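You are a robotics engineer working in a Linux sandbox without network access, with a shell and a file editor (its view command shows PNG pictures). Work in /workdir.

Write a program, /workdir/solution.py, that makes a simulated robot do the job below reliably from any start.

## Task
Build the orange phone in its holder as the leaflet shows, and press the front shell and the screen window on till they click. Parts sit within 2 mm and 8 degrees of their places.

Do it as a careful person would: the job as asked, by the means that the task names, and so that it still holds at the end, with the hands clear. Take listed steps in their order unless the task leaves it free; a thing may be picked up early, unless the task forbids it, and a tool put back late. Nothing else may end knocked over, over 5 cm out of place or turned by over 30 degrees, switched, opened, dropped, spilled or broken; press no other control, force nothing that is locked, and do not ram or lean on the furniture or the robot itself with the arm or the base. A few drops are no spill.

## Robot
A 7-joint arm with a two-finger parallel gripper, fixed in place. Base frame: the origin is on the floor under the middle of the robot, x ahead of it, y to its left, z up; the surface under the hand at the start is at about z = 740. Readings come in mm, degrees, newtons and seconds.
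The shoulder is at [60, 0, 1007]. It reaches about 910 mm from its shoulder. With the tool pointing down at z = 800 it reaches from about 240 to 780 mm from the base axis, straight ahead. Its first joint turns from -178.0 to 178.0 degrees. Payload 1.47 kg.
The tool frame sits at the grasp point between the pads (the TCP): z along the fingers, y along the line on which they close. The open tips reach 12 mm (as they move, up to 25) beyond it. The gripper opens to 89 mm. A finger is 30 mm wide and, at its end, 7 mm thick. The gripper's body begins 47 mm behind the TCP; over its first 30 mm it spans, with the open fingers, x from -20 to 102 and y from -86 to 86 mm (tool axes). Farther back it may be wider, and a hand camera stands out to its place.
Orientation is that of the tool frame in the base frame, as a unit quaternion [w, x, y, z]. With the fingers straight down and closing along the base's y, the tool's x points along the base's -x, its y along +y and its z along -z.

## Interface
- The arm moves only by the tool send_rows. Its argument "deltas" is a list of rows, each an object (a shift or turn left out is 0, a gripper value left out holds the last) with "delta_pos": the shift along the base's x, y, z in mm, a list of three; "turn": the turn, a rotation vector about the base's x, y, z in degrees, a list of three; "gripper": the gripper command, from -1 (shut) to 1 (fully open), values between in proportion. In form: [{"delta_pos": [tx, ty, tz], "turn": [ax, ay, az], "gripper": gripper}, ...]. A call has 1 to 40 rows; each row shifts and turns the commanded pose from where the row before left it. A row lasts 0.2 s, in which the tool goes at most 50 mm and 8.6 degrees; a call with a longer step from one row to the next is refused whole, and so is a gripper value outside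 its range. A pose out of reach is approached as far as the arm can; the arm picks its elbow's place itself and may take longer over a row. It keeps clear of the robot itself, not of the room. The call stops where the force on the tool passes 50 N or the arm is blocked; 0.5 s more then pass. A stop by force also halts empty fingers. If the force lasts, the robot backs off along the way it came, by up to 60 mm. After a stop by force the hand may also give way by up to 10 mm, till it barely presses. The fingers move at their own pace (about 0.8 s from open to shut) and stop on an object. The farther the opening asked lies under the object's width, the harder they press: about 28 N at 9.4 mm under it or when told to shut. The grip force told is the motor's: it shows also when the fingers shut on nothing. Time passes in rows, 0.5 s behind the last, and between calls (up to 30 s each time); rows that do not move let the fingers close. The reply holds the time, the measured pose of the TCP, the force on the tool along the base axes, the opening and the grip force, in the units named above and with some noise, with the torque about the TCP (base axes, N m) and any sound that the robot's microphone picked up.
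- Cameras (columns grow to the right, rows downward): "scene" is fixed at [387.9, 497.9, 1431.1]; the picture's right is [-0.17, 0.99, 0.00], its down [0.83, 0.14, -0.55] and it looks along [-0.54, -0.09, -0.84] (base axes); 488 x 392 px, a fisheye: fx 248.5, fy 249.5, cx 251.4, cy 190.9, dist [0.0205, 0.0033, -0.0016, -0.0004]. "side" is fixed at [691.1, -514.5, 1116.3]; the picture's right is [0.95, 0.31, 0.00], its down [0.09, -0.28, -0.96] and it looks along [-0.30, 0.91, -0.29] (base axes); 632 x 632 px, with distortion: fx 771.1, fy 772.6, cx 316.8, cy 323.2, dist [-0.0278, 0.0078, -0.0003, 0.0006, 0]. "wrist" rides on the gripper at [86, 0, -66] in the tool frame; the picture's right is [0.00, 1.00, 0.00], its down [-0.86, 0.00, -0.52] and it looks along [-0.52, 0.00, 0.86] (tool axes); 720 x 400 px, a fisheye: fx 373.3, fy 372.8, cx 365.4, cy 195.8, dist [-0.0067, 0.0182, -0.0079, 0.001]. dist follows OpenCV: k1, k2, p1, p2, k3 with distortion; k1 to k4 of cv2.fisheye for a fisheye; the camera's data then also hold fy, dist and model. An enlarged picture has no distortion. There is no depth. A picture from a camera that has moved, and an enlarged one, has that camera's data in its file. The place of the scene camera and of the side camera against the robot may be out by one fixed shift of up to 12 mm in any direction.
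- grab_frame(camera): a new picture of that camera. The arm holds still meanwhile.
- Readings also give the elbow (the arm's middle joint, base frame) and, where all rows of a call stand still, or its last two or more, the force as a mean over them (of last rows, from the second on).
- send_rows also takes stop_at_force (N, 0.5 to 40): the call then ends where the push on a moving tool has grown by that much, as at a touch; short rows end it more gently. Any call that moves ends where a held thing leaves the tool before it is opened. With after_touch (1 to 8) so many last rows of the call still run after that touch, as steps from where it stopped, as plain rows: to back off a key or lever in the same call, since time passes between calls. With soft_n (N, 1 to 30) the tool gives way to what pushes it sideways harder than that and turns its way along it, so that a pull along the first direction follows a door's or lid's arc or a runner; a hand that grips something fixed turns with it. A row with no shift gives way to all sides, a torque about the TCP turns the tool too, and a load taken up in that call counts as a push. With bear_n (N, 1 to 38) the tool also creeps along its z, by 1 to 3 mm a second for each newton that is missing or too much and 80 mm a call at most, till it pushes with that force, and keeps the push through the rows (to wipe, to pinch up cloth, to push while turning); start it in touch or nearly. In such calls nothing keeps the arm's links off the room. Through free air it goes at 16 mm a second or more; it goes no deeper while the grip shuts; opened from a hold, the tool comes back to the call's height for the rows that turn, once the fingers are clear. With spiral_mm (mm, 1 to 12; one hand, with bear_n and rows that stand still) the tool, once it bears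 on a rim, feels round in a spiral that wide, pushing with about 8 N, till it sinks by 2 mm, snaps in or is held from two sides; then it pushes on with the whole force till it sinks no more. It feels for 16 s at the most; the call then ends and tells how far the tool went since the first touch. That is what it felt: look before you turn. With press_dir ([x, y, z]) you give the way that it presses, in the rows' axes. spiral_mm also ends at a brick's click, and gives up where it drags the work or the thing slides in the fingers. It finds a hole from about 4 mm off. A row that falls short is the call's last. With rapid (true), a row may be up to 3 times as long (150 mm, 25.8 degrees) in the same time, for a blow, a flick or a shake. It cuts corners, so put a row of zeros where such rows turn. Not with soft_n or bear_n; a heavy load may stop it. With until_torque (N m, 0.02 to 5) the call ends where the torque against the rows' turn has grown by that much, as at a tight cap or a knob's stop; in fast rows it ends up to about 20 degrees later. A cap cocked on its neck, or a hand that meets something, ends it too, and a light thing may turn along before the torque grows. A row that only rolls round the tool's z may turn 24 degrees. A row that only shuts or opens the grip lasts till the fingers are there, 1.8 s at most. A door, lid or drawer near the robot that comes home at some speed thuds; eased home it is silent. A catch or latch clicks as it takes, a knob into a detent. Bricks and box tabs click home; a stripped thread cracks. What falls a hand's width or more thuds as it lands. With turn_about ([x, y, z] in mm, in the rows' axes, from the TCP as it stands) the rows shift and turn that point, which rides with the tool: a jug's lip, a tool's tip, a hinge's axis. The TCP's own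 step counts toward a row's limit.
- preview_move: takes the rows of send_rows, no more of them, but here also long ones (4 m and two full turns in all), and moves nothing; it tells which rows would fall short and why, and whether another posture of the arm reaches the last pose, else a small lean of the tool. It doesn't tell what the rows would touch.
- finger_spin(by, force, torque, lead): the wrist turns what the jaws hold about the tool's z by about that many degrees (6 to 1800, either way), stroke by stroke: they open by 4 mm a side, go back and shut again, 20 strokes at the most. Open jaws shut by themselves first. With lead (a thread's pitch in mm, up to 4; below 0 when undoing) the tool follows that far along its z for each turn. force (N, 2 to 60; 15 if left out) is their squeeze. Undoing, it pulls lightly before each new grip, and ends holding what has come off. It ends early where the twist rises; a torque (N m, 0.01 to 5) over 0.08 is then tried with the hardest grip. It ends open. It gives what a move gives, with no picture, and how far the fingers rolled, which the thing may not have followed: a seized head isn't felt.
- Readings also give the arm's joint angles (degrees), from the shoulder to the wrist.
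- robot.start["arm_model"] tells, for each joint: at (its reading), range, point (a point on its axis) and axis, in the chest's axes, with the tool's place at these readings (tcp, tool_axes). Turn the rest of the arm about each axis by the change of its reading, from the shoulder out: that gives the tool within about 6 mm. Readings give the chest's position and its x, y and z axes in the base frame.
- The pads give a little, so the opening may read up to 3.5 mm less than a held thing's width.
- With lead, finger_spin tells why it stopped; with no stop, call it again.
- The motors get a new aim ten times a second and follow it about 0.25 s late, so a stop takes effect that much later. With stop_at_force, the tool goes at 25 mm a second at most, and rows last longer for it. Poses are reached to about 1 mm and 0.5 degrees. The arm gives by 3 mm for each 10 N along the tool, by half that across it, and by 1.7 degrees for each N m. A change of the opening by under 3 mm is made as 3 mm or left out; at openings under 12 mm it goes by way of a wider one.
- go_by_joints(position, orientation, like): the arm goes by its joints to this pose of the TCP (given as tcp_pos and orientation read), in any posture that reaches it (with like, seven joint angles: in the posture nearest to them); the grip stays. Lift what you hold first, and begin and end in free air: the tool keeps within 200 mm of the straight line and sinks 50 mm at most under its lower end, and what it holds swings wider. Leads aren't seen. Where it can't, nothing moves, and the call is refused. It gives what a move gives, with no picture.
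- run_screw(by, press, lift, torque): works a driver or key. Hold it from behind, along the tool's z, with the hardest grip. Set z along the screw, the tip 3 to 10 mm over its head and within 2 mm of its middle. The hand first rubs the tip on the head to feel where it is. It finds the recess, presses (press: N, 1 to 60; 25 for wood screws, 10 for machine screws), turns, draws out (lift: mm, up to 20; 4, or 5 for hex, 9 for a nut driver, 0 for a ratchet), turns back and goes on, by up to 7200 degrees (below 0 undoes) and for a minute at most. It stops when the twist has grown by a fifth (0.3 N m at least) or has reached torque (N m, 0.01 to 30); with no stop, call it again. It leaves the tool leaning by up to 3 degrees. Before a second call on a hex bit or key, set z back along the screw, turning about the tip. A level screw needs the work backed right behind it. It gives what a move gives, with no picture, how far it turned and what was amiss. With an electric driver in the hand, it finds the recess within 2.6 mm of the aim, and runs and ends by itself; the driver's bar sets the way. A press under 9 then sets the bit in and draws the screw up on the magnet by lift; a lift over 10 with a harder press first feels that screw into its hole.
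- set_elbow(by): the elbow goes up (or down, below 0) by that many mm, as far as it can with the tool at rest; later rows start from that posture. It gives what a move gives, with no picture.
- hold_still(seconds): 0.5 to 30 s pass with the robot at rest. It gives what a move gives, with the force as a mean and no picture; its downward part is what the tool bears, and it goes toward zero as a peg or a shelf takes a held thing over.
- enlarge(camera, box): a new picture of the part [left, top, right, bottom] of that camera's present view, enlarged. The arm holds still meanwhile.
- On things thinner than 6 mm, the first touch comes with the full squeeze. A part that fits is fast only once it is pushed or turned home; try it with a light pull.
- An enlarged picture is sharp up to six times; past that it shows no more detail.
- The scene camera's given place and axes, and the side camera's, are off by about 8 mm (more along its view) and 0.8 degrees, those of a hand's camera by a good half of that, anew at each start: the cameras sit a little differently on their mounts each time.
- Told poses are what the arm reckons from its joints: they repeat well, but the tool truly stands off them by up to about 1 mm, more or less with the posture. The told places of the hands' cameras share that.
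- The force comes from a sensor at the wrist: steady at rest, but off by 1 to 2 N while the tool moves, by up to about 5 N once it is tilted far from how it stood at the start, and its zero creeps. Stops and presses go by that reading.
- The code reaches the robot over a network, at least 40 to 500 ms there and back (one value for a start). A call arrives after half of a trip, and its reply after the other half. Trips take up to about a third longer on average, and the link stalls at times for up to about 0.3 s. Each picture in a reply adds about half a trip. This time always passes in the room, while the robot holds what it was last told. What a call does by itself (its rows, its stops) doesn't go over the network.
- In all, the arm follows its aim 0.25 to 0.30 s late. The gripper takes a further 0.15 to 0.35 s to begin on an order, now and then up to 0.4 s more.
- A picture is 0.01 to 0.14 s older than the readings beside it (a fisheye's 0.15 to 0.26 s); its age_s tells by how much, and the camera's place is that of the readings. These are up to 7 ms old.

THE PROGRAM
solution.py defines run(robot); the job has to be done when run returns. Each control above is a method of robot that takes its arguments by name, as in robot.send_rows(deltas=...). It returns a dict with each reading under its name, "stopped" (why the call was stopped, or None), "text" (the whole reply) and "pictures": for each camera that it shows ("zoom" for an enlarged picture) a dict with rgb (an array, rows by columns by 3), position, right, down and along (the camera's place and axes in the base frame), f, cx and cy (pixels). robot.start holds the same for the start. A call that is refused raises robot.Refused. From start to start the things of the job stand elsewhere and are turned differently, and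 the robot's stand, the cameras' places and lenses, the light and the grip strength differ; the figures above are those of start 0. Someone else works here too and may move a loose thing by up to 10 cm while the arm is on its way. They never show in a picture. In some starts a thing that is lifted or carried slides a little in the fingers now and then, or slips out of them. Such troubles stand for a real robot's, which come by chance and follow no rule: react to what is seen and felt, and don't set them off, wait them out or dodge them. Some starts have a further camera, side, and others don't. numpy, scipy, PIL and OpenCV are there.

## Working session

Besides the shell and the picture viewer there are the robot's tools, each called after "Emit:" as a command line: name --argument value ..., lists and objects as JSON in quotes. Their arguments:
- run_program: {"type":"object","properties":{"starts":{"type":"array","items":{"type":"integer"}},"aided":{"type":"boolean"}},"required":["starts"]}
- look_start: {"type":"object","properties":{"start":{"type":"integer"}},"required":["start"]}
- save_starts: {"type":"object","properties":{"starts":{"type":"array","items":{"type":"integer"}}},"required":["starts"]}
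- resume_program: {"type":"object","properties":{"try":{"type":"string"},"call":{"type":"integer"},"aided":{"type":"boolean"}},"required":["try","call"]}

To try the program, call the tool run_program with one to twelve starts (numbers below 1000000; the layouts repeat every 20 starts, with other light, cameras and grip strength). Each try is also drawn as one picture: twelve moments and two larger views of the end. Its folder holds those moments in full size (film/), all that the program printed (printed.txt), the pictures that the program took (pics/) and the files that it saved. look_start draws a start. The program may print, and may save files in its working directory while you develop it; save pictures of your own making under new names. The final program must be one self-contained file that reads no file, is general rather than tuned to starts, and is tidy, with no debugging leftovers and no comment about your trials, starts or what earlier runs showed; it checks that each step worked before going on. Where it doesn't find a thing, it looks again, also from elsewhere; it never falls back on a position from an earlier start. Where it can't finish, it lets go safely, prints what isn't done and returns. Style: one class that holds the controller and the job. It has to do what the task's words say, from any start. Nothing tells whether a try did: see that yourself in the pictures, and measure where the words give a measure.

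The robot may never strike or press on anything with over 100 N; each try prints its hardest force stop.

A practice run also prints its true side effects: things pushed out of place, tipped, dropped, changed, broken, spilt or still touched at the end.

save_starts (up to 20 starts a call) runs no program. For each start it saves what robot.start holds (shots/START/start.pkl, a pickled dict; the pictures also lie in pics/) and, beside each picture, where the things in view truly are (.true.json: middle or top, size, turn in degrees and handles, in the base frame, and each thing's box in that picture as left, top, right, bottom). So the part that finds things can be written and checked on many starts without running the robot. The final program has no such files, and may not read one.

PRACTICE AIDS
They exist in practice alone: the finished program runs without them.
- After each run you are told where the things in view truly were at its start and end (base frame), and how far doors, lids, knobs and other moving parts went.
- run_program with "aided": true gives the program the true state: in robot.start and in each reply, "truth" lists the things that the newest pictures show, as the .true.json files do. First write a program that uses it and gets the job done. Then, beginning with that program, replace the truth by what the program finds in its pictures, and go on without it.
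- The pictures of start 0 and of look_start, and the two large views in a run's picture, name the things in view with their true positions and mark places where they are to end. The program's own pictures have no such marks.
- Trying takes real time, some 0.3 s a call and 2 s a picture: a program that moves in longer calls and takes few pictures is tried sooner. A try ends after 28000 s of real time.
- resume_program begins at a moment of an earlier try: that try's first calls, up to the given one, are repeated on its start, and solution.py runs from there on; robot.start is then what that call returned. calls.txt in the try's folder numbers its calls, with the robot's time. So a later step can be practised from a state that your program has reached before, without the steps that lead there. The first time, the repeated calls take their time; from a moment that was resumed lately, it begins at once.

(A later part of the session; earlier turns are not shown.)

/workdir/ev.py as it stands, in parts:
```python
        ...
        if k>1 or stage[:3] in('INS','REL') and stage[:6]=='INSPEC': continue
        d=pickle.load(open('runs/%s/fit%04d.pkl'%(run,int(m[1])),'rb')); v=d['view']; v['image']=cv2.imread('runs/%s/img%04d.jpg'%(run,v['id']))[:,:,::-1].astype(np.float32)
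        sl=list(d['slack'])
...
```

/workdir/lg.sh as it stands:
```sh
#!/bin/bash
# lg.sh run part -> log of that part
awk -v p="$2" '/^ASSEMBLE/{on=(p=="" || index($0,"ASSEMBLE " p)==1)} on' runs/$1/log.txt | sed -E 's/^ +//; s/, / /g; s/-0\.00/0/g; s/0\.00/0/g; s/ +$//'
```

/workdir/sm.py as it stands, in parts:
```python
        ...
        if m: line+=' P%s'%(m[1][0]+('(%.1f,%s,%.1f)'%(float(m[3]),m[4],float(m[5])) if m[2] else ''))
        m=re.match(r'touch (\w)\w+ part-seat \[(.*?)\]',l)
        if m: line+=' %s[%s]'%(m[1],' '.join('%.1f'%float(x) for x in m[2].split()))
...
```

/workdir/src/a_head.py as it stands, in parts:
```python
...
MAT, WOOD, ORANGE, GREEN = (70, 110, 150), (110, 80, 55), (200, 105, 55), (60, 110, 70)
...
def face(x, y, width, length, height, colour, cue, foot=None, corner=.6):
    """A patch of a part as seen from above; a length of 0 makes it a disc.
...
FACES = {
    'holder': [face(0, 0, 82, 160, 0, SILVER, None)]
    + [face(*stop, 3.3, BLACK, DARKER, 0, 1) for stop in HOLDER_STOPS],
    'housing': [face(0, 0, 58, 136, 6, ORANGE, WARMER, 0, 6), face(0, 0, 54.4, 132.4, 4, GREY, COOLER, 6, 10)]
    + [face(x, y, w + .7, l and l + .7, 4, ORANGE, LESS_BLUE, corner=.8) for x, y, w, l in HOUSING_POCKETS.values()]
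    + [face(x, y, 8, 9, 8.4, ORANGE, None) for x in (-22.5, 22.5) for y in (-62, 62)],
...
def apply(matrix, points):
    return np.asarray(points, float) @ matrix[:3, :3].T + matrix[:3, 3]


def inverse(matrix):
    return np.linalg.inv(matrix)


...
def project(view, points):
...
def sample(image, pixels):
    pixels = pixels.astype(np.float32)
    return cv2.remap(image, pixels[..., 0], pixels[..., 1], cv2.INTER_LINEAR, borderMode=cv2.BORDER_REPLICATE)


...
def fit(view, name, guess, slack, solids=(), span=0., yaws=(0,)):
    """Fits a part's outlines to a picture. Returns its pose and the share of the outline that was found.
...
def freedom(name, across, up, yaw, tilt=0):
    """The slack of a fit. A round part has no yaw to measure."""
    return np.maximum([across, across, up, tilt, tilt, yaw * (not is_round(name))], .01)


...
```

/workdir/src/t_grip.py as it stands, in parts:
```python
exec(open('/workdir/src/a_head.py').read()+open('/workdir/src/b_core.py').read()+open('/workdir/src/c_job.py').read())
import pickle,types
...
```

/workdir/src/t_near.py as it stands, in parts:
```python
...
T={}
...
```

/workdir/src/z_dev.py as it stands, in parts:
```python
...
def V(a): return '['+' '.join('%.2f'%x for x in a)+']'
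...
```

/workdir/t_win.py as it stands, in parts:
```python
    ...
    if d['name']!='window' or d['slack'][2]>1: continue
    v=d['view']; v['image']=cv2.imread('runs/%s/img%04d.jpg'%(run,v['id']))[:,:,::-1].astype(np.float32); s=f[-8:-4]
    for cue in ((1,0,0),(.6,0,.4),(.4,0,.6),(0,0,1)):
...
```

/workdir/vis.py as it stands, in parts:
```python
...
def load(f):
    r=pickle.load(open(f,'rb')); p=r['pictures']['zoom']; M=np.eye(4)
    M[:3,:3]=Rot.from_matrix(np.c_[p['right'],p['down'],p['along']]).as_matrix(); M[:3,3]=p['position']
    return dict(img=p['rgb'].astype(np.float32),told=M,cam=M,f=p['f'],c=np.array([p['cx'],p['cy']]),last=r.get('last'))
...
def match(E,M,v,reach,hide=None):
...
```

```bash
cd /workdir; for s in 60 72 77 64 66 68; do echo == $s; ./lg.sh 024_start$s "call keys" | grep -E "TRUE|part-seat|proud|^CHECK|^INSERT|inspect" | cut -c1-70 | head -17 | tr '\n' ';' | sed 's/TRUE//g; s/touch //g; s/part-seat//g'; echo; done; for s in 60 72; do ./lg.sh 024_start$s "number pad" | grep TRUE | tail -1; ./lg.sh 024_start$s "screen" | grep TRUE | tail -1; done
```

```text
== 60
 [-120 -165.14 7.15] yaw -2 tilt 0 [753.0 760.0]; [-120 -165.14 7.15] yaw -2 tilt 0 [753.0 760.0];inspect [-120.25 -164.83 3.28][0 0 -1.48];True tip -3.57 proud -20.43;INSERT call keys; [-119.29 -164.44 25.15] yaw -2 tilt 0 [771.0 778.0]; [1.73 -12.49 25.15] yaw -0 tilt 0 [771.0 778.0]; [1.73 -12.49 25.15] yaw -0 tilt 0 [771.0 778.0];True  [-0.06 0.59 0.81] [-0.06 0.04 -0.08];Wiggle  [0.04 0.92 0.80] [0.16 -0.03 -0.20]; [0.41 -11.74 15.68] yaw -0 tilt 0 [762.0 769.0]; [0.41 -11.74 15.68] yaw -0 tilt 0 [762.0 769.0];False  [-0.05 0.01 0.96] [-0.01 0.06 0.44];Wiggle  [0.53 0.50 0.86] [0.11 -0.24 0.39]; [0.97 -14.86 13.64] yaw -0 tilt 0 [761.0 768.0]; [0.97 -14.86 13.64] yaw -0 tilt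 0 [761.0 768.0];False  [0.26 0.14 1.16] [0.15 -0.03 0.06];
== 72
 [-116.50 -147.48 6.83] yaw -1 tilt 0 [753.0 760.0]; [-116.50 -147.48 6.83] yaw -1 tilt 0 [753.0 760.0];inspect [-115.94 -147.13 3.52][0 0 -0.78];True tip -3.81 proud -20.67;INSERT call keys; [-115.78 -148.18 24.83] yaw -1 tilt 0 [771.0 779.0]; [0.70 -14.46 24.82] yaw 0 tilt 0 [771.0 778.0]; [0.70 -14.46 24.82] yaw 0 tilt 0 [771.0 778.0];False  [-0.44 0.33 1.01] [0.09 -0.05 0.26];Wiggle  [-0.38 0.82 1.01] [0.09 -0.05 0.26]; [-0.48 -13.23 14.81] yaw 0 tilt 0 [761.0 768.0]; [-0.48 -13.23 14.81] yaw 0 tilt 0 [761.0 768.0];False  [-0.12 -0.22 0.90] [0.03 0.09 0.25];Wiggle  [-0.40 0.02 -0.41] [0.09 -0.05 0.23];CHECK call keys; [-0.30 -16.13 12.69] yaw 0 tilt 0 [760.0 767.0]; [-0.28 -16.09 12.51] yaw 0 tilt 0 [760.0 767.0];
== 77
inspect [-119.01 -143.98 2.95][-0.01 0 -0.04];True tip -4.13 proud -20.99;INSERT call keys;True  [-0.11 0.23 0.53] [-0.01 -0.13 -0.31];CHECK call keys;True tip 18.38 proud 1.53;True tip 18.53 proud 1.68;True tip 18.25 proud 1.39;True tip 18.28 proud 1.42;inspect [-1.08 -11.89 9.60][2.29 -0.07 0.22];True tip 6.22 proud -10.64;INSERT call keys;False  [-0.13 -0.30 -0.07] [-0.17 -0.04 0.16];CHECK call keys;True tip 18.17 proud 1.32;True tip 18.35 proud 1.50;True tip 18.17 proud 1.31;
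== 64
 [-132.66 -153.74 6.93] yaw -2 tilt 0 [753.0 760.0]; [-132.66 -153.74 6.93] yaw -2 tilt 0 [753.0 760.0];inspect [-132.69 -153.75 2.86][0 0 -2.17];True tip -3.83 proud -20.69;INSERT call keys; [-132.66 -154.74 24.93] yaw -2 tilt 0 [772.0 779.0]; [-1.20 -15.22 24.93] yaw -1 tilt 1 [771.0 779.0]; [-1.20 -15.22 24.93] yaw -1 tilt 1 [771.0 779.0];False  [-0.17 0.04 0.68] [-0.01 -0.12 -0.01];CHECK call keys; [-0.30 -14.07 12.91] yaw -1 tilt 0 [760.0 767.0]; [-0.12 -14.20 12.59] yaw -1 tilt 0 [760.0 767.0];True tip 16.62 proud -0.24;
== 66
 [-125.35 -146.95 6.86] yaw 2 tilt 0 [753.0 760.0]; [-125.35 -146.95 6.86] yaw 2 tilt 0 [753.0 760.0];inspect [-125.50 -147.03 3.36][0 0 2.14];True tip -4.08 proud -20.94;INSERT call keys; [-125.36 -146.95 25.86] yaw 2 tilt 0 [772.0 779.0]; [-0.20 -13.10 25.85] yaw -0 tilt 0 [772.0 780.0]; [-0.20 -13.10 25.85] yaw -0 tilt 0 [772.0 780.0];False  [0.23 0.64 0.75] [0.11 -0.11 -0.02];Wiggle  [0.03 -0.26 -0.75] [0.11 -0.11 -0.02];CHECK call keys; [-0.39 -14.08 12.93] yaw -0 tilt 0 [760.0 767.0]; [-0.21 -14.37 12.78] yaw -0 tilt 0 [760.0 767.0];True tip 17.05 proud 0.19;
== 68
 [-108.32 -155.83 6.45] yaw 1 tilt 0 [753.0 760.0]; [-108.32 -155.83 6.45] yaw 1 tilt 0 [753.0 760.0];inspect [-108.25 -155.59 2.27][0 0 0.81];True tip -4.56 proud -21.43;INSERT call keys; [-108.31 -156.83 25.45] yaw 1 tilt 0 [773.0 780.0]; [0.25 -15.50 25.46] yaw 0 tilt 0 [772.0 780.0]; [0.25 -15.50 25.46] yaw 0 tilt 0 [772.0 780.0];True  [0.09 0.06 0.69] [0.11 -0.18 0.11];CHECK call keys; [0.85 -15.10 12.97] yaw 0 tilt 0 [760.0 767.0]; [1.18 -14.74 12.46] yaw 0 tilt 0 [760.0 767.0];True tip 16.50 proud -0.37;
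TRUE [-0.34 -42.96 13.00] yaw -0 tilt 0 [760.0 767.0]
TRUE [0.21 23.88 11.78] yaw -0 tilt 0 [760.0 764.0]
TRUE [0.73 -42.77 12.57] yaw 0 tilt 0 [760.0 767.0]
TRUE [0.35 24.32 11.27] yaw 0 tilt 0 [760.0 764.0]
```

```bash
cd /workdir; python vf.py 024_start60 248 257 024_start72 251 273 024_start77 258 320 -c 3 -s 520 -z 7 -n 1
```

```text
(no output)
```

View /workdir/v/a.png

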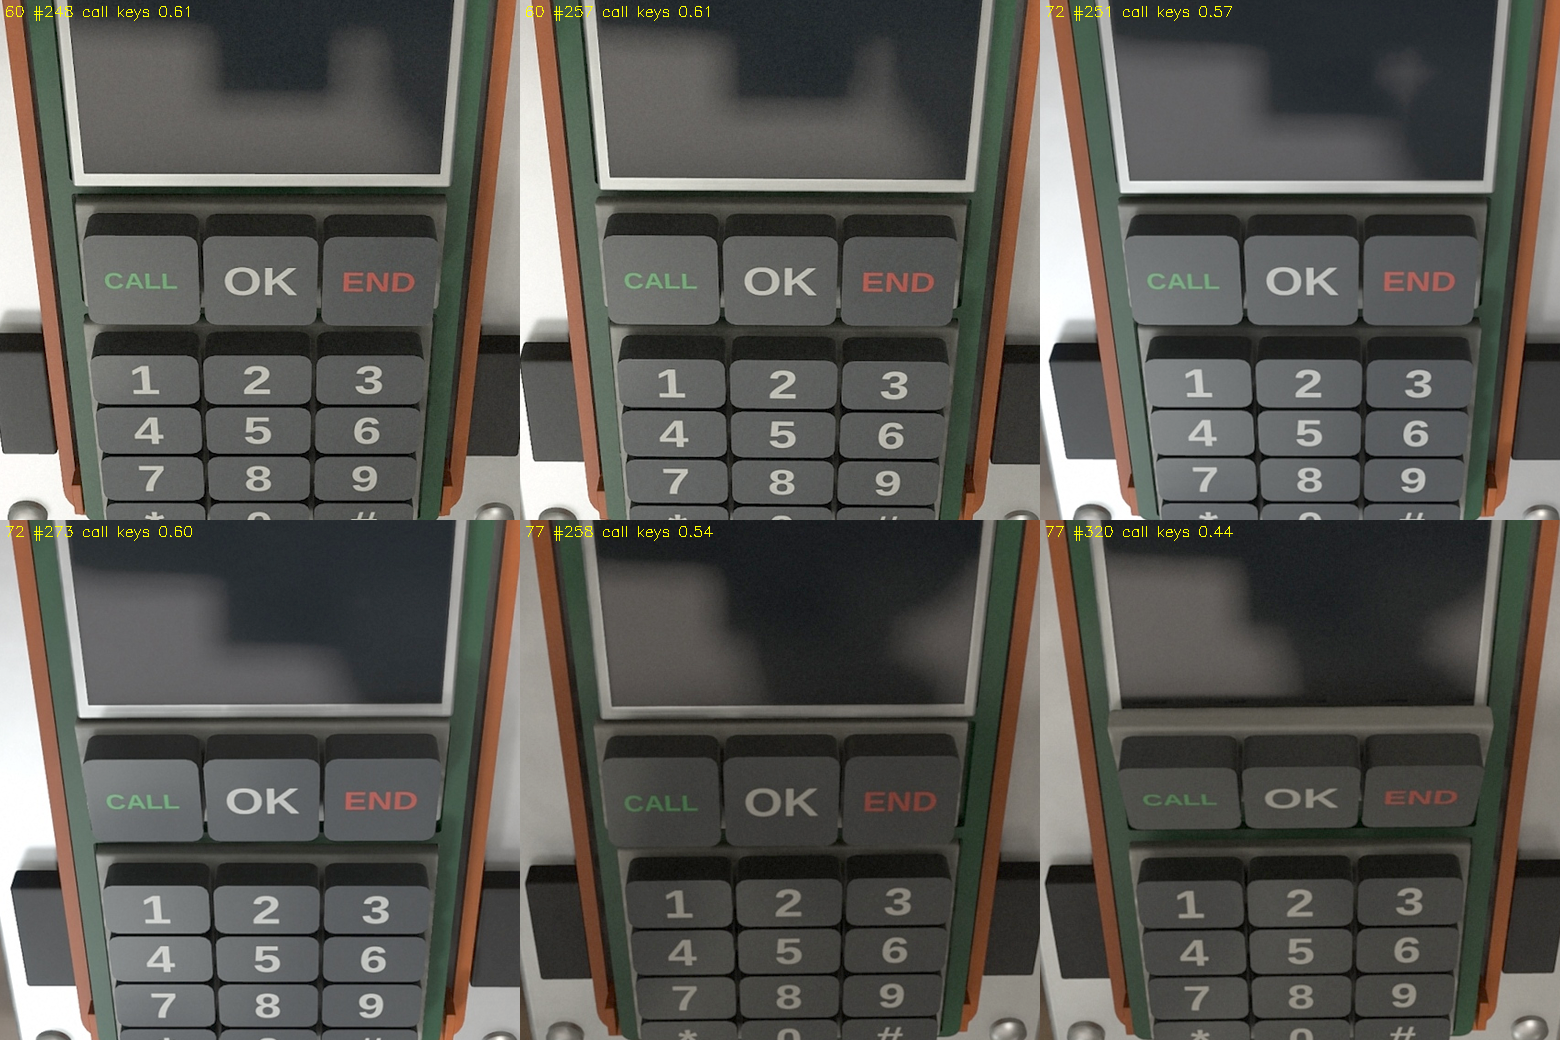

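```bash
cd /workdir; cat > plan.py <<'E'
# plan.py run fit z x0 x1 y0 y1 : rectified view in the fitted part's frame
import sys,pickle
exec(open('/workdir/src/a_head.py').read())
a=sys.argv[1:]; tiles=[]
z,x0,x1,y0,y1,k=map(float,a[-6:])
for run,n in zip(a[:-6:2],a[1:-6:2]):
    d=pickle.load(open('runs/%s/fit%04d.pkl'%(run,int(n)),'rb')); v=d['view']; im=cv2.imread('runs/%s/img%04d.jpg'%(run,v['id']))
    X,Y=np.meshgrid(np.arange(x0,x1,1/k),np.arange(y1,y0,-1/k)); t=sample(im,project(v,apply(d['M'],np.stack([X,Y,X*0+z],-1))))
    t=(255*(t/255.)**.55).astype(np.uint8)
    for y in range(int(y0),int(y1)+1):
        r=int((y1-y)*k); cv2.line(t,(0,r),(14 if y%5==0 else 6,r),(0,255,255),1)
        if y%5==0: cv2.putText(t,str(y),(16,r+4),0,.4,(0,255,255),1)
    tiles.append(t)
cv2.imwrite('v/a.png',np.hstack(tiles))
E
for s in 60 72 64; do ./lg.sh 024_start$s board | grep -E "fit#.* board" | tail -1 | cut -c1-60;  ./lg.sh 024_start$s "number pad" | grep -E "fit#.* board" | tail -1| cut -c1-60; done; python plan.py 024_start60 $(./lg.sh 024_start60 board | grep -oP "fit#\K\d+(?= board)" | tail -1) 024_start72 $(./lg.sh 024_start72 "number pad" | grep -oP "fit#\K\d+(?= board)" | tail -1) 3 -28 28 -36 4 14
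```

```text
fit#180 board f=0.65 d=[0.08 0.23 0] [0 0 0.10] at [0.45 -0.
fit#224 board f=0.63 d=[1.07 1.23 0] [0 0 -0.50] at [0.97 2.
fit#180 board f=0.66 d=[0.14 0.12 0] [0 0 -0.18] at [0.02 0.
fit#224 board f=0.62 d=[-0.07 0.23 0] [0 0 0] at [0.89 1.07 
fit#185 board f=0.60 d=[-0.10 0.05 0] [0 0 0.28] at [-0.31 -
fit#229 board f=0.68 d=[-0.24 0.68 0] [0 0 0.10] at [0.23 1.
```

View /workdir/v/a.png

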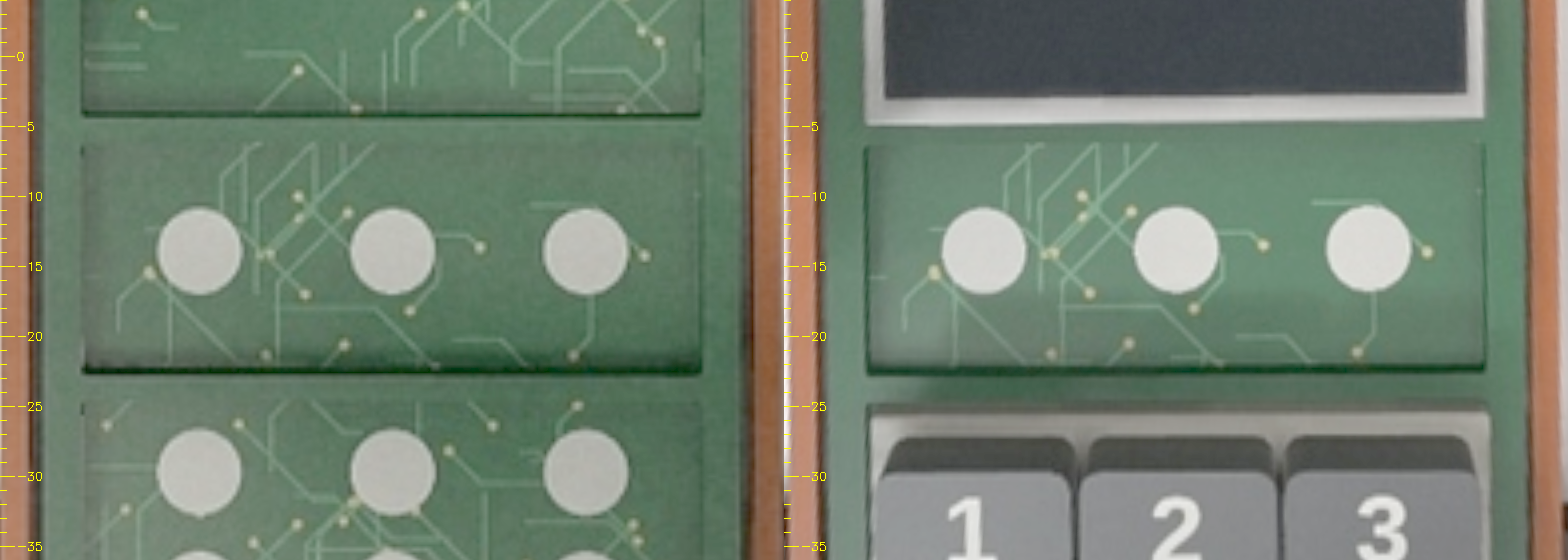

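```bash
cd /workdir; for s in 60 61 72 77 64; do echo -n "$s: "; awk '/^(CHECK|INSERT)/{st=substr($1,1,1) substr($2,1,4)} /fit#.* board /{if(st!="Iboar" && st!="") print st,$1,$3,$12,$13,$14}' <(sed -n '/^CHECK board/,/^ASSEMBLE shell/p' runs/024_start$s/log.txt) | head -13 | tr -d '[]' | sed 's/fit#//; s/f=0//' | tr '\n' ';'; echo; done; python vf.py 024_start60 224 024_start72 224 024_start60 $(./lg.sh 024_start60 "call keys" | grep -oP "fit#\K\d+(?= board)" | head -1) -c 3 -s 640 -z 0
```

```text
60: Cboar 180 .65 -0.26 8.35 -0.00;Cearp 192 .39 0.10 8.35 -0.00;Iscre 206 .68 0.84 8.35 -0.00;Cscre 208 .62 0.98 8.35 -0.00;Inumb 222 .50 1.00 8.35 0.00;Cnumb 224 .63 2.23 8.35 -0.00;Icall 236 .44 2.40 8.35 0.00;Icall 239 .50 2.24 8.35 0.00;Icall 242 .52 1.39 8.35 0.00;Icall 245 .44 1.40 8.35 0.00;Ccall 247 .62 2.68 8.35 0.00;Ccall 250 .67 3.03 8.35 0.00;Ccall 253 .68 3.03 8.35 0.00;
61: Cboar 224 .51 -1.69 8.36 0.00;Cboar 227 .64 0.99 8.36 0.00;Cearp 239 .37 1.04 8.36 0.00;Iscre 253 .70 1.50 8.36 0.01;Cscre 255 .65 1.08 8.36 0.01;Inumb 269 .59 1.15 8.36 0.01;Cnumb 271 .68 1.16 8.36 0.01;Icall 283 .52 2.23 8.36 0.01;Icall 286 .60 2.17 8.36 0.01;Icall 289 .48 2.43 8.36 0.01;Icall 292 .50 2.38 8.36 0.01;Icall 295 .54 2.24 8.36 0.01;Ccall 297 .60 3.01 8.36 0.01;
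72: Cboar 180 .66 0.23 8.36 -0.00;Cearp 192 .40 0.27 8.36 0.00;Iscre 206 .70 1.17 8.36 0.00;Cscre 208 .63 0.81 8.36 0.00;Inumb 222 .63 0.84 8.36 0.00;Cnumb 224 .62 1.07 8.36 0.00;Icall 236 .51 2.44 8.36 0.00;Icall 239 .57 1.40 8.36 0.00;Ccall 241 .63 2.24 8.36 0.00;Ccall 244 .65 2.82 8.36 0.00;Ccall 247 .62 2.84 8.35 0.00;Ccall 250 .63 2.84 8.35 0.00;Icall 261 .65 1.67 8.35 0.00;
77: Cboar 199 .61 0.19 8.36 -0.00;Cearp 211 .48 0.10 8.36 0.00;Iscre 225 .70 1.03 8.36 0.00;Cscre 227 .51 1.16 8.36 0.00;Inumb 241 .57 1.09 8.36 0.00;Cnumb 243 .55 1.10 8.36 0.00;Icall 255 .52 2.35 8.36 0.00;Ccall 257 .51 2.81 8.36 0.00;Ccall 260 .61 2.85 8.36 0.00;Ccall 263 .56 2.54 8.36 0.00;Ccall 266 .64 2.77 8.36 0.00;Icall 277 .56 2.73 8.36 0.00;Ccall 279 .66 2.86 8.36 0.00;
64: Cboar 185 .60 -0.42 8.36 0.00;Cearp 197 .58 0.55 8.36 0.00;Iscre 211 .64 1.31 8.36 0.00;Cscre 213 .55 1.05 8.36 0.00;Inumb 227 .63 0.34 8.36 0.00;Cnumb 229 .68 1.02 8.36 0.00;Icall 241 .44 0.70 8.36 0.00;Ccall 243 .65 0.53 8.36 0.00;
```

View /workdir/v/a.png

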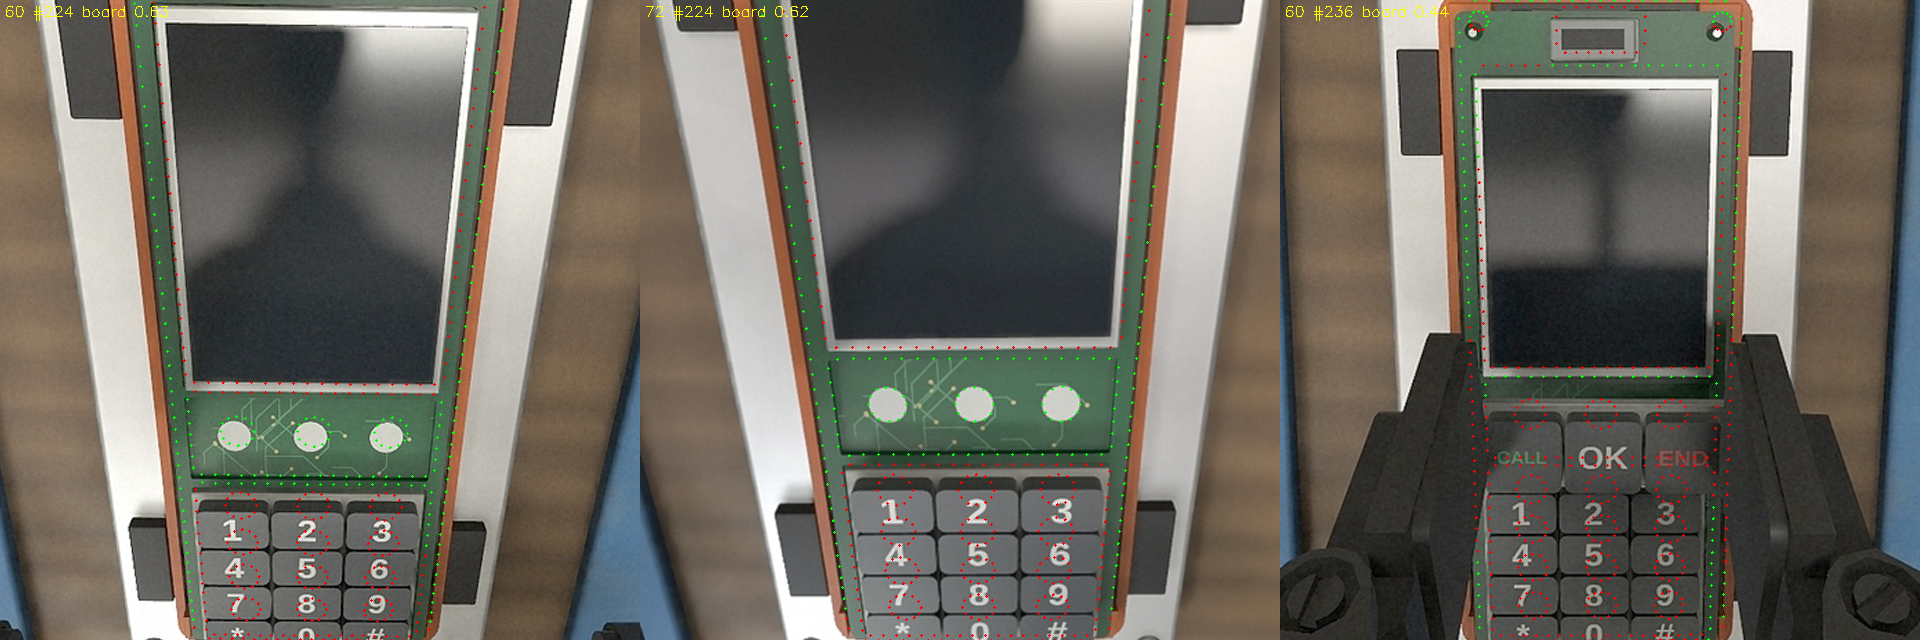

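```bash
cd /workdir; cat > t_board.py <<'E'
import sys,pickle,glob,re
exec(open('/workdir/src/a_head.py').read())
F=FACES['board']; FACES['board']=[face(0,0,50,127,3,GREEN,None)]+F[5:20]
for run in sorted(glob.glob('runs/024_start*')):
    stage=None; out=[]; seen=set()
    for l in open(run+'/log.txt'):
        m=re.match(r'(PICK|INSERT|RELEASE|INSPECT|CHECK) (.*)',l)
        if m: stage=m[1][0]+m[2][:4] if m[1] in('INSERT','CHECK') else None
        m=re.match(r'\s+fit#(\d+) board f=([\d.]+) d=.* at \[(\S+) (\S+) (\S+)\]',l)
        if not m or stage not in('Cboar','Cscre','Cnumb') or stage in seen: continue
        seen.add(stage)
        d=pickle.load(open('%s/fit%04d.pkl'%(run,int(m[1])),'rb')); v=d['view']; v['image']=cv2.imread('%s/img%04d.jpg'%(run,v['id']))[:,:,::-1].astype(np.float32)
        t=stage+' y%s'%m[4]
        for z in(0,3):
            M,f=fit(v,'board',d['M'],freedom('board',3,z,1),d['solids'],2); D=inverse(d['M'])@M
            t+=' [%.1f y%+.2f%s]'%(f,D[1,3]+float(m[4]),' z%+.2f'%D[2,3] if z else '')
        out.append(t)
    print(run[-2:],' '.join(out))
E
python t_board.py; python sm.py 024 -p screen "number pad" | cut -c1-150
```

```text
60 Cboar y-0.26 [1.0 y-0.21] [1.0 y-0.53 z-0.60] Cscre y0.98 [1.0 y+0.97] [1.0 y+0.70 z-0.47] Cnumb y2.23 [1.0 y+1.20] [1.0 y+0.83 z-0.74]
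61 Cboar y-1.69 [0.9 y-1.60] [1.0 y-2.30 z-1.39] Cscre y1.08 [1.0 y+1.08] [1.0 y+0.86 z-0.37] Cnumb y1.16 [1.0 y+1.16] [1.0 y+0.88 z-0.54]
63 Cboar y-0.28 [1.0 y-0.23] [1.0 y-0.44 z-0.39] Cscre y0.14 [1.0 y+0.16] [1.0 y-0.21 z-0.62] Cnumb y0.25 [1.0 y+0.22] [1.0 y-0.13 z-0.69]
64 Cboar y-0.42 [1.0 y-0.37] [1.0 y-0.56 z-0.34] Cscre y1.05 [1.0 y+1.05] [1.0 y+0.82 z-0.38] Cnumb y1.02 [1.0 y+1.04] [1.0 y+0.81 z-0.45]
66 Cboar y0.19 [1.0 y+0.25] [1.0 y-0.10 z-0.63] Cscre y0.97 [1.0 y+1.02] [1.0 y+0.54 z-0.80] Cnumb y1.08 [1.0 y+1.06] [1.0 y+0.69 z-0.73]
68 Cboar y-0.46 [1.0 y-0.41] [1.0 y-0.59 z-0.33] Cscre y-0.32 [1.0 y-0.30] [1.0 y-0.57 z-0.46] Cnumb y-0.35 [1.0 y-0.35] [1.0 y-0.54 z-0.38]
70 Cboar y-0.26 [1.0 y-0.23] [1.0 y-0.35 z-0.22] Cscre y0.98 [1.0 y+0.98] [1.0 y+0.66 z-0.53] Cnumb y1.29 [1.0 y+1.27] [1.0 y+0.89 z-0.80]
72 Cboar y0.23 [1.0 y+0.28] [1.0 y-0.02 z-0.55] Cscre y0.81 [1.0 y+0.81] [1.0 y+0.46 z-0.60] Cnumb y1.07 [1.0 y+1.08] [1.0 y+0.86 z-0.49]
74 Cboar y0.02 [1.0 y+0.05] [1.0 y-0.18 z-0.41] Cscre y0.71 [1.0 y+0.72] [1.0 y+0.43 z-0.48] Cnumb y1.19 [1.0 y+1.18] [1.0 y+0.87 z-0.59]
75 Cboar y-3.19 [0.9 y-3.15] [1.0 y-3.53 z-0.67] Cscre y1.03 [1.0 y+1.05] [1.0 y+0.73 z-0.54] Cnumb y1.16 [1.0 y+1.14] [1.0 y+0.83 z-0.60]
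77 Cboar y0.19 [1.0 y+0.24] [1.0 y-0.02 z-0.50] Cscre y1.16 [1.0 y+1.17] [1.0 y+0.77 z-0.67] Cnumb y1.10 [1.0 y+1.10] [1.0 y+0.88 z-0.46]
79 Cboar y-0.04 [1.0 y+0.00] [1.0 y-0.25 z-0.44] Cscre y0.96 [1.0 y+0.97] [1.0 y+0.53 z-0.70] Cnumb y1.22 [1.0 y+1.21] [1.0 y+0.91 z-0.56]
screen
  60   PT(1.5,10,-0.6) T[0.4 -0.0 -0.4] | #209 f1.00 (0.9 -0.3 -1) proud -0.70 ok
  61   PT(1.3,10,-1.0) T[-0.3 -0.1 0.9] W[-0.3 0.0 0.3] | #256 f1.00 (-0.1 0.1 -0) proud -0.23 ok
  63   PT(1.5,10,-0.2) F[-0.1 0.8 -0.1] | #222 f1.00 (-0.3 1.1 1) proud -0.55 ok
  64   PT(1.6,10,-0.7) T[0.0 -0.5 -0.1] | #214 f1.00 (0.1 0.1 0) proud -0.59 ok
  66   PT(1.7,10,-1.1) F[0.4 0.2 -0.5] | #217 f1.00 (0.1 -0.0 -1) proud -0.56 ok
  68   PT(1.3,10,0.3) T[0.2 0.1 -0.1] | #216 f1.00 (0.9 -0.0 -1) proud -0.70 ok
  70   PT(1.5,10,-0.7) F[0.1 -0.3 -0.4] | #217 f1.00 (0.5 -0.5 -0) proud -0.72 ok
  72   PT(1.7,10,-0.8) F[-0.0 0.2 -0.3] | #209 f1.00 (-0.2 -0.0 1) proud -0.71 ok
  74   PT(1.9,10,-1.0) T[0.2 -0.2 -0.2] | #212 f1.00 (0.7 0.0 -0) proud -0.79 ok
  75   PT(1.7,10,-0.3) F[-0.0 -0.2 -0.7] | #219 f1.00 (0.8 -0.1 -1) proud -0.97 ok
  77   PT(1.4,10,-0.5) F[0.1 0.3 -0.4] | #228 f1.00 (-0.3 -0.1 -0) proud -0.78 ok
  79   PT(1.8,10,-1.3) T[0.1 0.1 0.9] W[-0.4 -0.2 0.1] | #219 f1.00 (-0.1 0.0 1) proud -0.76 ok
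number pad
  60   PT(3.6,15,0.0) T[-0.2 -0.0 0.7] | #225 f0.76 (-1.1 -1.2 0) proud 0.12 ok
  61   PT(3.7,15,-1.2) T[-0.2 -0.1 0.0] | #272 f0.73 (-0.1 -0.2 0) proud 0.78 ok
  63   PT(3.3,15,1.1) F[0.5 -0.9 -1.3] | #238 f0.75 (-0.2 -0.3 -0) proud -0.90 ok
  64   PT(3.6,20,-0.1) T[0.1 0.3 -0.5] | #230 f0.72 (-0.0 -0.4 0) proud 0.11 ok
  66   PT(3.8,15,-0.7) T[0.1 -0.1 -0.7] | #233 f0.75 (0.4 -0.4 1) proud 0.06 ok
  68   PT(3.0,20,-0.4) T[-0.1 0.1 -0.2] | #232 f0.72 (0.4 -0.4 -0) proud -0.53 ok
  70   PT(3.4,15,-0.3) T[0.5 0.1 0.4] | #233 f0.71 (0.3 0.2 0) proud -0.60 ok
  72   PT(3.6,15,0.2) T[0.1 0.6 0.3] | #225 f0.75 (0.4 -0.1 0) proud 0.12 ok
  74   PT(3.8,15,-0.7) T[-0.4 -0.0 0.7] W[-0.2 0.0 -0.4] | #228 f0.78 (0.1 -0.0 1) proud 0.00 ok
  75   PT(3.5,15,0.2) T[0.2 -0.3 -0.8] | #235 f0.72 (-0.1 -0.3 0) proud -0.27 ok
  77   PT(3.6,15,0.2) T[-0.4 0.4 0.7] | #244 f0.71 (-0.7 0.2 -1) proud -0.25 ok
  79   PT(3.4,15,-0.3) T[0.3 0.1 0.5] | #235 f0.75 (0.1 0.0 0) proud 0.14 ok
```

```bash
cd /workdir; ./lg.sh 024_start61 board | sed -n '/^INSERT/,$p' | grep -E "fit#.*(board|housing)|part-seat" | cut -c1-110 | head -30; for s in 60 63 70 74 75 77 79; do echo -n "$s: "; sed -n '/^ASSEMBLE cell/,/^CHECK board/p' runs/024_start$s/log.txt | grep -E "fit#.* housing" | awk '{printf "%s(%s,%s) ",substr($3,4),substr($11,2),$12}' | tail -c 200; echo; done
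```

```text
fit#172 board f=0.74 d=[-0.07 0.05 -0.01] [0.01 0 -0.10] at [238.80 48.24 17.06] [-0.05 0.07 -1.68]
fit#173 board f=0.86 d=[-0.02 -0.79 -0.77] [0.05 -0.01 0.02] at [238.75 47.45 16.29] [0 0.06 -1.66]
fit#174 board f=0.71 d=[-0.03 -0.01 -0.01] [0.01 0 0.04] at [-1.10 -0.94 16.81] [0.07 0.03 0.26]
fit#175 board f=0.85 d=[0.01 -0.79 -0.79] [0.03 -0.01 -0.02] at [-1.09 -1.73 16.02] [0.10 0.01 0.24]
fit#177 housing f=0.97 d=[-0.10 -0.30 0] [0 0 0] at [-0.41 -0.71 -0.04] [0 0 0.05]
touch True part-seat [0.30 0.64 2.25] [0.02 -0.06 0.15]
fit#178 board f=0.53 d=[0.04 0.24 0] [0 0 -0.04] at [-0.83 -0.27 14.42] [0.09 0.01 0.17]
fit#179 board f=0.84 d=[-0.01 -0.92 -0.61] [0.70 0 -0.01] at [-0.83 -1.19 13.80] [0.79 0.01 0.16]
fit#181 housing f=0.93 d=[0.37 -0.66 0] [0 0 -0.26] at [-0.04 -1.36 -0.04] [0 0 -0.21]
touch True part-seat [0.13 1.41 1.81] [0.64 -0.04 0.10]
fit#182 board f=0.54 d=[-0.04 -0.05 0] [0 0 0.04] at [0.06 -0.54 14.82] [0.39 -0.20 -0.01]
fit#183 board f=0.84 d=[0 -0.89 -0.61] [0.66 0 -0.02] at [0.06 -1.43 14.20] [1.04 -0.20 -0.03]
fit#185 housing f=0.85 d=[0.47 -0.24 0] [0 0 -0.34] at [0.42 -1.61 -0.04] [0 0 -0.55]
touch True part-seat [-0.32 1.68 1.57] [0.36 -0.41 0.26]
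fit#186 board f=0.49 d=[0 0.10 0] [0 0 0.01] at [0.62 -0.54 14.94] [0.33 -0.23 -0.49]
fit#187 board f=0.83 d=[-0.01 -1.01 -0.70] [0.68 -0.02 -0.01] at [0.61 -1.54 14.23] [1.01 -0.26 -0.50]
fit#189 housing f=0.77 d=[-0.67 -0.02 0] [0 0 0.69] at [-0.25 -1.62 -0.04] [0 0 0.15]
touch True part-seat [0.47 1.89 1.97] [0.32 -0.53 -0.26]
fit#190 board f=0.52 d=[0.01 -0.07 0] [0 0 0] at [0.19 -0.38 15.11] [0.21 -0.30 -0.02]
fit#191 board f=0.84 d=[-0.01 -0.96 -0.69] [0.63 -0.02 -0.02] at [0.19 -1.34 14.41] [0.84 -0.32 -0.04]
fit#193 housing f=0.86 d=[-0.36 -0.03 0] [0 0 0.34] at [-0.60 -1.65 -0.04] [0 0 0.49]
touch True part-seat [0.43 1.84 1.48] [0.41 -0.35 -0.22]
fit#194 board f=0.76 d=[0.02 -0.25 0] [0.01 0 -0.07] at [-0.43 -0.64 14.94] [0.43 -0.34 0.35]
fit#195 board f=0.83 d=[-0.01 -0.66 -0.68] [-0.03 0.03 0] at [-0.42 -1.30 14.26] [0.40 -0.31 0.34]
fit#197 housing f=0.90 d=[-0.54 0.02 0] [0 0 0.46] at [-1.15 -1.63 -0.04] [0 0 0.96]
touch True part-seat [0.69 1.37 2.51] [0.25 -0.18 -0.49]
fit#198 board f=0.45 d=[-0.02 0.40 0] [0 0 0.08] at [-0.58 -0.22 14.71] [0.24 -0.08 0.71]
fit#199 board f=0.82 d=[0 -1.05 -0.59] [1.12 0.02 -0.11] at [-0.56 -1.27 14.11] [1.36 -0.05 0.60]
fit#201 housing f=0.66 d=[-0.31 -0.29 0] [0 0 0.29] at [-1.45 -1.92 -0.04] [0 0 1.25]
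touch True part-seat [0.35 1.95 2.82] [0.80 -0.07 -0.44]
60: ) .97(-0.33,-0.03) .88(-0.63,-0.01) .89(-0.22,-0.54) .51(-0.67,-0.73) .80(-0.32,0.22) .53(-0.46,0.38) .93(-0.02,-0.26) .68(-0.31,-0.37) .00(0.15,-0.27) .89(0.12,-0.15) .90(0.37,-0.15) .93(0.29,-0.60) 
63: 6) .96(-0.27,0.18) .86(-0.42,0.18) .95(-0.20,-0.02) .47(-0.71,-0.20) .84(-0.44,-0.09) .53(-0.55,0.22) .89(-0.41,0.21) .78(-0.76,-0.08) .98(-0.24,0.02) .89(-0.31,0.08) .87(-0.03,-0.21) .00(0.05,-0.43) 
70: 2(-0.49,-0.44) .87(-0.53,-0.51) .91(-0.30,-0.50) .58(-0.69,-0.55) .75(-0.42,-0.53) .49(-0.39,-0.55) .89(-0.29,-0.20) .81(-0.47,-0.36) .93(0.02,-0.12) .95(-0.06,0.04) .87(-0.03,-0.18) .96(-0.01,-0.18) 
74: .86(-0.53,0.08) .85(-0.75,0.19) .86(-0.20,-0.08) .51(-0.48,-0.08) .81(-0.39,-0.15) .52(-0.55,-0.09) .88(-0.17,0.45) .63(-0.47,0.28) .98(-0.12,-0.22) .89(-0.19,-0.23) .95(-0.15,-0.16) .95(-0.13,-0.45) 
75: 83(-0.22,-0.37) .79(0.03,-0.50) .40(-0.36,-0.12) .77(-0.27,-0.54) .47(-0.42,-0.18) .92(-0.27,-0.21) .62(-0.56,-0.36) .99(-0.20,-0.26) .91(-0.35,-0.36) .94(-0.06,-0.41) .96(0.03,-0.62) .93(0.10,-0.53) 
77: .90(-0.64,-0.38) .85(-0.21,-0.22) .46(-0.60,-0.29) .82(-0.49,-0.56) .46(-0.46,-0.48) .93(-0.38,-0.04) .81(-0.78,-0.10) .90(-0.25,0.16) .91(-0.28,0.23) .94(-0.20,0.13) .99(-0.20,0.02) .99(-0.20,-0.09) 
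79:  .90(-0.36,0.02) .49(-0.62,0.16) .81(-0.42,-0.57) .45(-0.45,-0.57) .85(-0.46,-0.26) .52(-0.59,-0.39) .98(-0.33,-0.28) .87(-0.42,-0.27) .89(0.33,-0.37) .86(0.23,-0.68) .93(-0.13,-0.67) .89(0.04,-0.73) 
```

```bash
cd /workdir; ./lg.sh 024_start66 mouthpiece | grep -v "^fit#.*" | cut -c1-200 | head -42; ./lg.sh 024_start66 "right diode" | grep TRUE | head -3
```

```text
ASSEMBLE mouthpiece
state 273
cand [('1.26' '[92.33 -148.98]' 0) ('0.77' '[212.54 -102.25]' 0) ('0.67' '[-110.59 80.25]' 0)]
INSPECT mouthpiece
274 send t=555.8 p=[525.3 -201.0 855.0] F=[-0.2 1.0 0.2] o=0.0
275 go_b t=560.3 p=[525.7 -200.7 855.3] F=[-0.4 0.9 0.2] o=0.0 [54 38 -83 134 88 45 -89]
276 send t=566.2 p=[314.9 -234.5 804.8] F=[-1.2 0.7 0.5] o=88.9 [74 57 -87 159 74 34 12]
TRUE [92.66 -148.74 5.29] yaw -1 tilt 0 [753.0 759.0]
278 send t=569.4 p=[316.0 -284.4 804.6] F=[-0.9 0.8 0.4] o=88.9 [59 55 -84 153 77 32 2]
TRUE [92.66 -148.74 5.29] yaw -1 tilt 0 [753.0 759.0]
inspect [92.58 -148.63 2.52][0 0 0]
PICK mouthpiece
280 send t=571.8 p=[315.8 -284.3 801.3] F=[-1.0 0.7 0.7] o=17.9
281 send t=572.9 p=[316.2 -284.6 794.2] F=[-1.2 0.6 0.5] o=17.9
282 send t=580.1 p=[316.8 -284.7 775.1] F=[-1.1 0.6 0.5] o=17.9  T33
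touch True tip -4.65 proud -12.62
283 send t=582.7 p=[316.6 -284.6 785.4] F=[-0.9 0.8 0.5] o=17.9 [56 55 -79 152 81 29 0]
284 send t=584.1 p=[316.5 -284.6 785.3] F=[-1.1 0.8 0.4] o=0.0  stopped in row 1: the held thing left the tool; the commanded pose is now the measured one
285 send t=585.3 p=[316.5 -284.6 785.3] F=[-1.0 0.7 0.4] o=17.9
pick False
RELEASE mouthpiece
286 send t=586.8 p=[315.9 -284.2 803.5] F=[-0.9 0.7 0.3] o=17.9
INSPECT mouthpiece
287 send t=590.6 p=[316.2 -234.7 805.1] F=[-1.0 0.8 0.3] o=88.9 [74 57 -87 159 73 34 13]
TRUE [99.67 -139.75 -0.71] yaw 1 tilt 90 [745.0 755.0]
inspect None
SURVEY 1
289 send t=596.0 p=[276.6 -280.8 857.0] F=[-0.5 0.9 0.1] o=88.9 [62 28 -127 157 72 54 -118]
TRUE [99.67 -139.75 -0.71] yaw 1 tilt 90 [745.0 755.0]
cand [('1.12' '[98.69 -140.07]' 0) ('0.79' '[220.39 -77.86]' 0) ('0.77' '[151.07 -129.95]' 0)]
INSPECT mouthpiece
291 send t=601.4 p=[324.2 -240.0 805.1] F=[-1.1 0.7 0.5] o=88.9 [71 53 -86 158 70 30 14]
TRUE [99.67 -139.75 -0.71] yaw 1 tilt 90 [745.0 755.0]
inspect None
INSPECT mouthpiece
293 send t=605.0 p=[385.9 -362.3 805.2] F=[-0.9 0.8 0.5] o=88.9 [36 55 -75 134 68 31 5]
TRUE [99.67 -139.75 -0.71] yaw 1 tilt 90 [745.0 755.0]
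inspect None
SURVEY 5
295 send t=610.3 p=[394.0 -24.7 936.2] F=[-1.1 1.2 0.1] o=88.9 [70 73 -105 114 43 116 125]
TRUE [99.67 -139.75 -0.71] yaw 1 tilt 90 [745.0 755.0]
297 send t=611.2 p=[394.0 -24.7 936.2] F=[-1.0 1.2 -0.1] o=88.9
TRUE [-10.28 59.21 4.22] yaw -1 tilt 0 [752.0 758.0]
TRUE [153.58 -99.94 5.23] yaw -1 tilt 0 [753.0 759.0]
TRUE [-10.28 59.21 4.22] yaw -1 tilt 0 [752.0 758.0]
```

```bash
cd /workdir; ./lg.sh 024_start77 earphone | grep -v "^fit#.*" | cut -c1-200 | sed -n '9,40p'; ./lg.sh 024_start77 camera | grep -v "^fit#.*" | cut -c1-150 | head -12; ls runs/024_start77/survey* runs/024_start66/survey*
```

```text
174 send t=351.4 p=[665.7 -13.0 804.5] F=[0.2 -0.3 -0.2] o=88.9 [-61 52 58 113 -40 23 -29]
TRUE [241.79 -53.89 5.25] yaw -2 tilt 0 [753.0 759.0]
inspect [240.64 -52.81 3.40][0 0 -2.05]
PICK earphone connector
176 send t=353.7 p=[665.8 -13.1 802.6] F=[0.1 -0.4 0.0] o=17.7
177 send t=354.8 p=[666.1 -12.6 796.1] F=[0.1 -0.1 -0.2] o=17.7
178 send t=362.2 p=[666.1 -12.1 775.5] F=[0.1 -0.3 0.2] o=17.7  T34
touch True tip -4.45 proud -12.43
179 send t=364.9 p=[665.4 -13.5 785.6] F=[0.1 -0.2 -0.4] o=17.7 [-58 52 55 112 -40 21 -29]
180 send t=366.1 p=[665.4 -13.6 785.6] F=[0.2 0.1 -0.4] o=8.1
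181 send t=368.6 p=[664.9 -12.8 800.6] F=[0.2 -0.5 -0.3] o=8.1
pick True low 3.30 lean 30 dz 0.84
INSERT earphone connector
TRUE [240.38 -53.89 20.25] yaw -2 tilt 0 [768.0 774.0]
183 send t=373.1 p=[580.1 178.4 800.3] F=[0.3 -0.4 -0.4] o=0.0 [-34 33 45 130 -42 4 -2] stopped in row 20: the held thing left the tool; the commanded pose is now the measured one
insert False
RELEASE earphone connector
184 send t=374.6 p=[579.2 178.6 818.1] F=[0.3 -0.1 -0.2] o=0.0
SURVEY 2
185 send t=375.6 p=[579.6 179.1 855.9] F=[0.3 -0.1 -0.4] o=0.0
186 go_b t=377.0 p=[579.5 178.7 855.8] F=[0.2 -0.1 -0.5] o=0.0 [-57 43 72 127 -62 23 11]
187 send t=380.9 p=[556.5 145.6 827.7] F=[0.5 -0.4 -0.5] o=88.9 [-62 43 68 133 -68 16 12]
189 send t=383.7 p=[570.5 112.9 827.9] F=[0.2 -0.2 -0.4] o=88.9 [-66 46 69 132 -65 18 4]
INSPECT earphone connector
191 send t=387.0 p=[545.9 213.8 820.2] F=[0.0 -0.1 -0.3] o=88.9 [-47 39 62 131 -74 14 27]
inspect None
SURVEY 1
193 send t=390.3 p=[552.7 154.2 868.2] F=[0.0 0.0 -0.6] o=88.9 [-68 42 78 135 -62 21 9]
cand [('0.62' '[118.88 -93.18]' -30)]
INSPECT earphone connector
195 send t=398.4 p=[515.2 81.0 805.2] F=[0.4 0.2 0.2] o=88.9 [-54 20 51 140 -102 5 78]
inspect None
ASSEMBLE camera
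state 218
cand [('1.10' '[119.09 -144.28]' -5) ('0.92' '[165.11 10.17]' 0) ('0.87' '[238.42 -100.19]' -4)]
INSPECT camera
219 send t=461.8 p=[480.8 44.6 804.6] F=[0.3 -0.1 -0.2] o=88.9 [-90 44 78 148 -74 22 8]
inspect None
SURVEY 1
221 send t=465.3 p=[486.9 -16.6 867.8] F=[0.3 -0.3 -0.4] o=88.9 [-109 58 92 147 -59 34 -19]
cand [('1.40' '[181.47 -46.47]' -2) ('1.00' '[118.64 -96.96]' 0) ('0.96' '[117.73 -144.53]' 30)]
INSPECT camera
223 send t=471.6 p=[486.9 -16.6 867.8] F=[0.3 -0.2 -0.2] o=88.9
224 go_b t=472.9 p=[487.0 -16.7 867.9] F=[0.1 -0.1 -0.5] o=88.9 [-111 41 94 150 -34 22 -36]
runs/024_start66/survey_290.pkl
runs/024_start66/survey_310.pkl
runs/024_start66/survey_322.pkl
runs/024_start66/survey_348.pkl
runs/024_start66/survey_37.pkl
runs/024_start66/survey_430.pkl
runs/024_start77/survey_190.pkl
runs/024_start77/survey_194.pkl
runs/024_start77/survey_208.pkl
runs/024_start77/survey_222.pkl
runs/024_start77/survey_37.pkl
```

```bash
cd /workdir; cat > vs.py <<'E'
# vs.py size cols file[:index] ...
import sys,pickle,cv2,numpy as np
S,C=int(sys.argv[1]),int(sys.argv[2]); T=[]
for a in sys.argv[3:]:
    f,*i=a.split(':'); V=pickle.load(open('runs/%s.pkl'%f,'rb'))
    for k in ([int(x) for x in i] or range(len(V))):
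        t=cv2.resize(V[k]['image'][:,:,::-1],(S,S),interpolation=cv2.INTER_AREA); cv2.putText(t,a[-14:]+' %d'%k,(4,16),0,.5,(0,255,255),1); T.append(t)
while len(T)%C: T.append(T[0]*0)
cv2.imwrite('v/a.png',np.vstack([np.hstack(T[i:i+C]) for i in range(0,len(T),C)]))
E
python vs.py 600 3 024_start66/survey_37:3 024_start66/survey_290 024_start77/survey_190 024_start77/survey_194 024_start77/survey_208:2; grep -A3 -E "^(INSPECT|PICK) (earph|camera|left|right)" runs/024_start66/log.txt | grep -E "INSPECT|PICK| (send|go_b)" | cut -c1-130 | head -30
```

```text
INSPECT earphone connector
      158 send t=325.9 p=[410.1, -352.5, 805.1] F=[0.2, 1.0, -0.1] o=88.9 [18, 43, -75, 131, 92, 60, -114]  
PICK earphone connector
      162 send t=330.9 p=[410.9, -402.3, 801.0] F=[-0.1, 0.8, 0.0] o=17.9   
      163 send t=332.0 p=[410.4, -402.9, 794.3] F=[0.2, 0.8, 0.0] o=17.9   
      164 send t=339.0 p=[410.5, -402.8, 775.3] F=[0.1, 0.8, 0.2] o=17.9  T32 
INSPECT camera
      186 send t=381.8 p=[416.3, -292.2, 804.4] F=[0.0, 0.8, 0.2] o=88.9 [33, 37, -78, 138, 87, 50, -106]  
PICK camera
      190 send t=387.3 p=[417.0, -342.7, 800.8] F=[-0.1, 0.7, 0.3] o=19.9   
      191 send t=388.4 p=[416.8, -342.6, 793.6] F=[-0.2, 0.8, 0.3] o=19.9   
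      192 send t=395.0 p=[417.2, -342.7, 775.1] F=[-0.4, 1.0, 0.5] o=19.9  T30 
INSPECT left diode
      215 send t=440.1 p=[365.3, -231.4, 803.5] F=[-1.1, 1.0, 0.6] o=88.9 [71, 55, -80, 153, 65, 27, 26]  
PICK left diode
      221 send t=447.4 p=[365.9, -281.8, 800.1] F=[-1.2, 0.9, 0.6] o=18.7   
      222 send t=448.4 p=[366.6, -282.4, 793.3] F=[-1.2, 0.9, 0.6] o=18.7   
      223 send t=455.0 p=[366.3, -282.0, 775.4] F=[-1.2, 0.8, 1.1] o=18.7  T30 
INSPECT right diode
      243 send t=492.5 p=[524.2, -178.3, 855.0] F=[-0.6, 0.5, 0.2] o=0.0   
      244 go_b t=496.7 p=[524.9, -178.7, 854.7] F=[-0.5, 0.7, 0.4] o=0.0 [60, 38, -85, 136, 89, 44, -87]  
      245 send t=502.5 p=[364.7, -291.5, 803.2] F=[-1.2, 0.9, 0.7] o=88.9 [57, 61, -79, 146, 75, 30, 11]  
PICK right diode
      251 send t=509.9 p=[365.9, -341.8, 799.9] F=[-1.2, 0.9, 0.6] o=19.1   
      252 send t=510.9 p=[365.6, -342.6, 792.7] F=[-1.5, 0.9, 0.8] o=19.1   
      253 send t=517.2 p=[365.2, -342.6, 775.3] F=[-1.2, 0.6, 1.0] o=19.1  T28 
```

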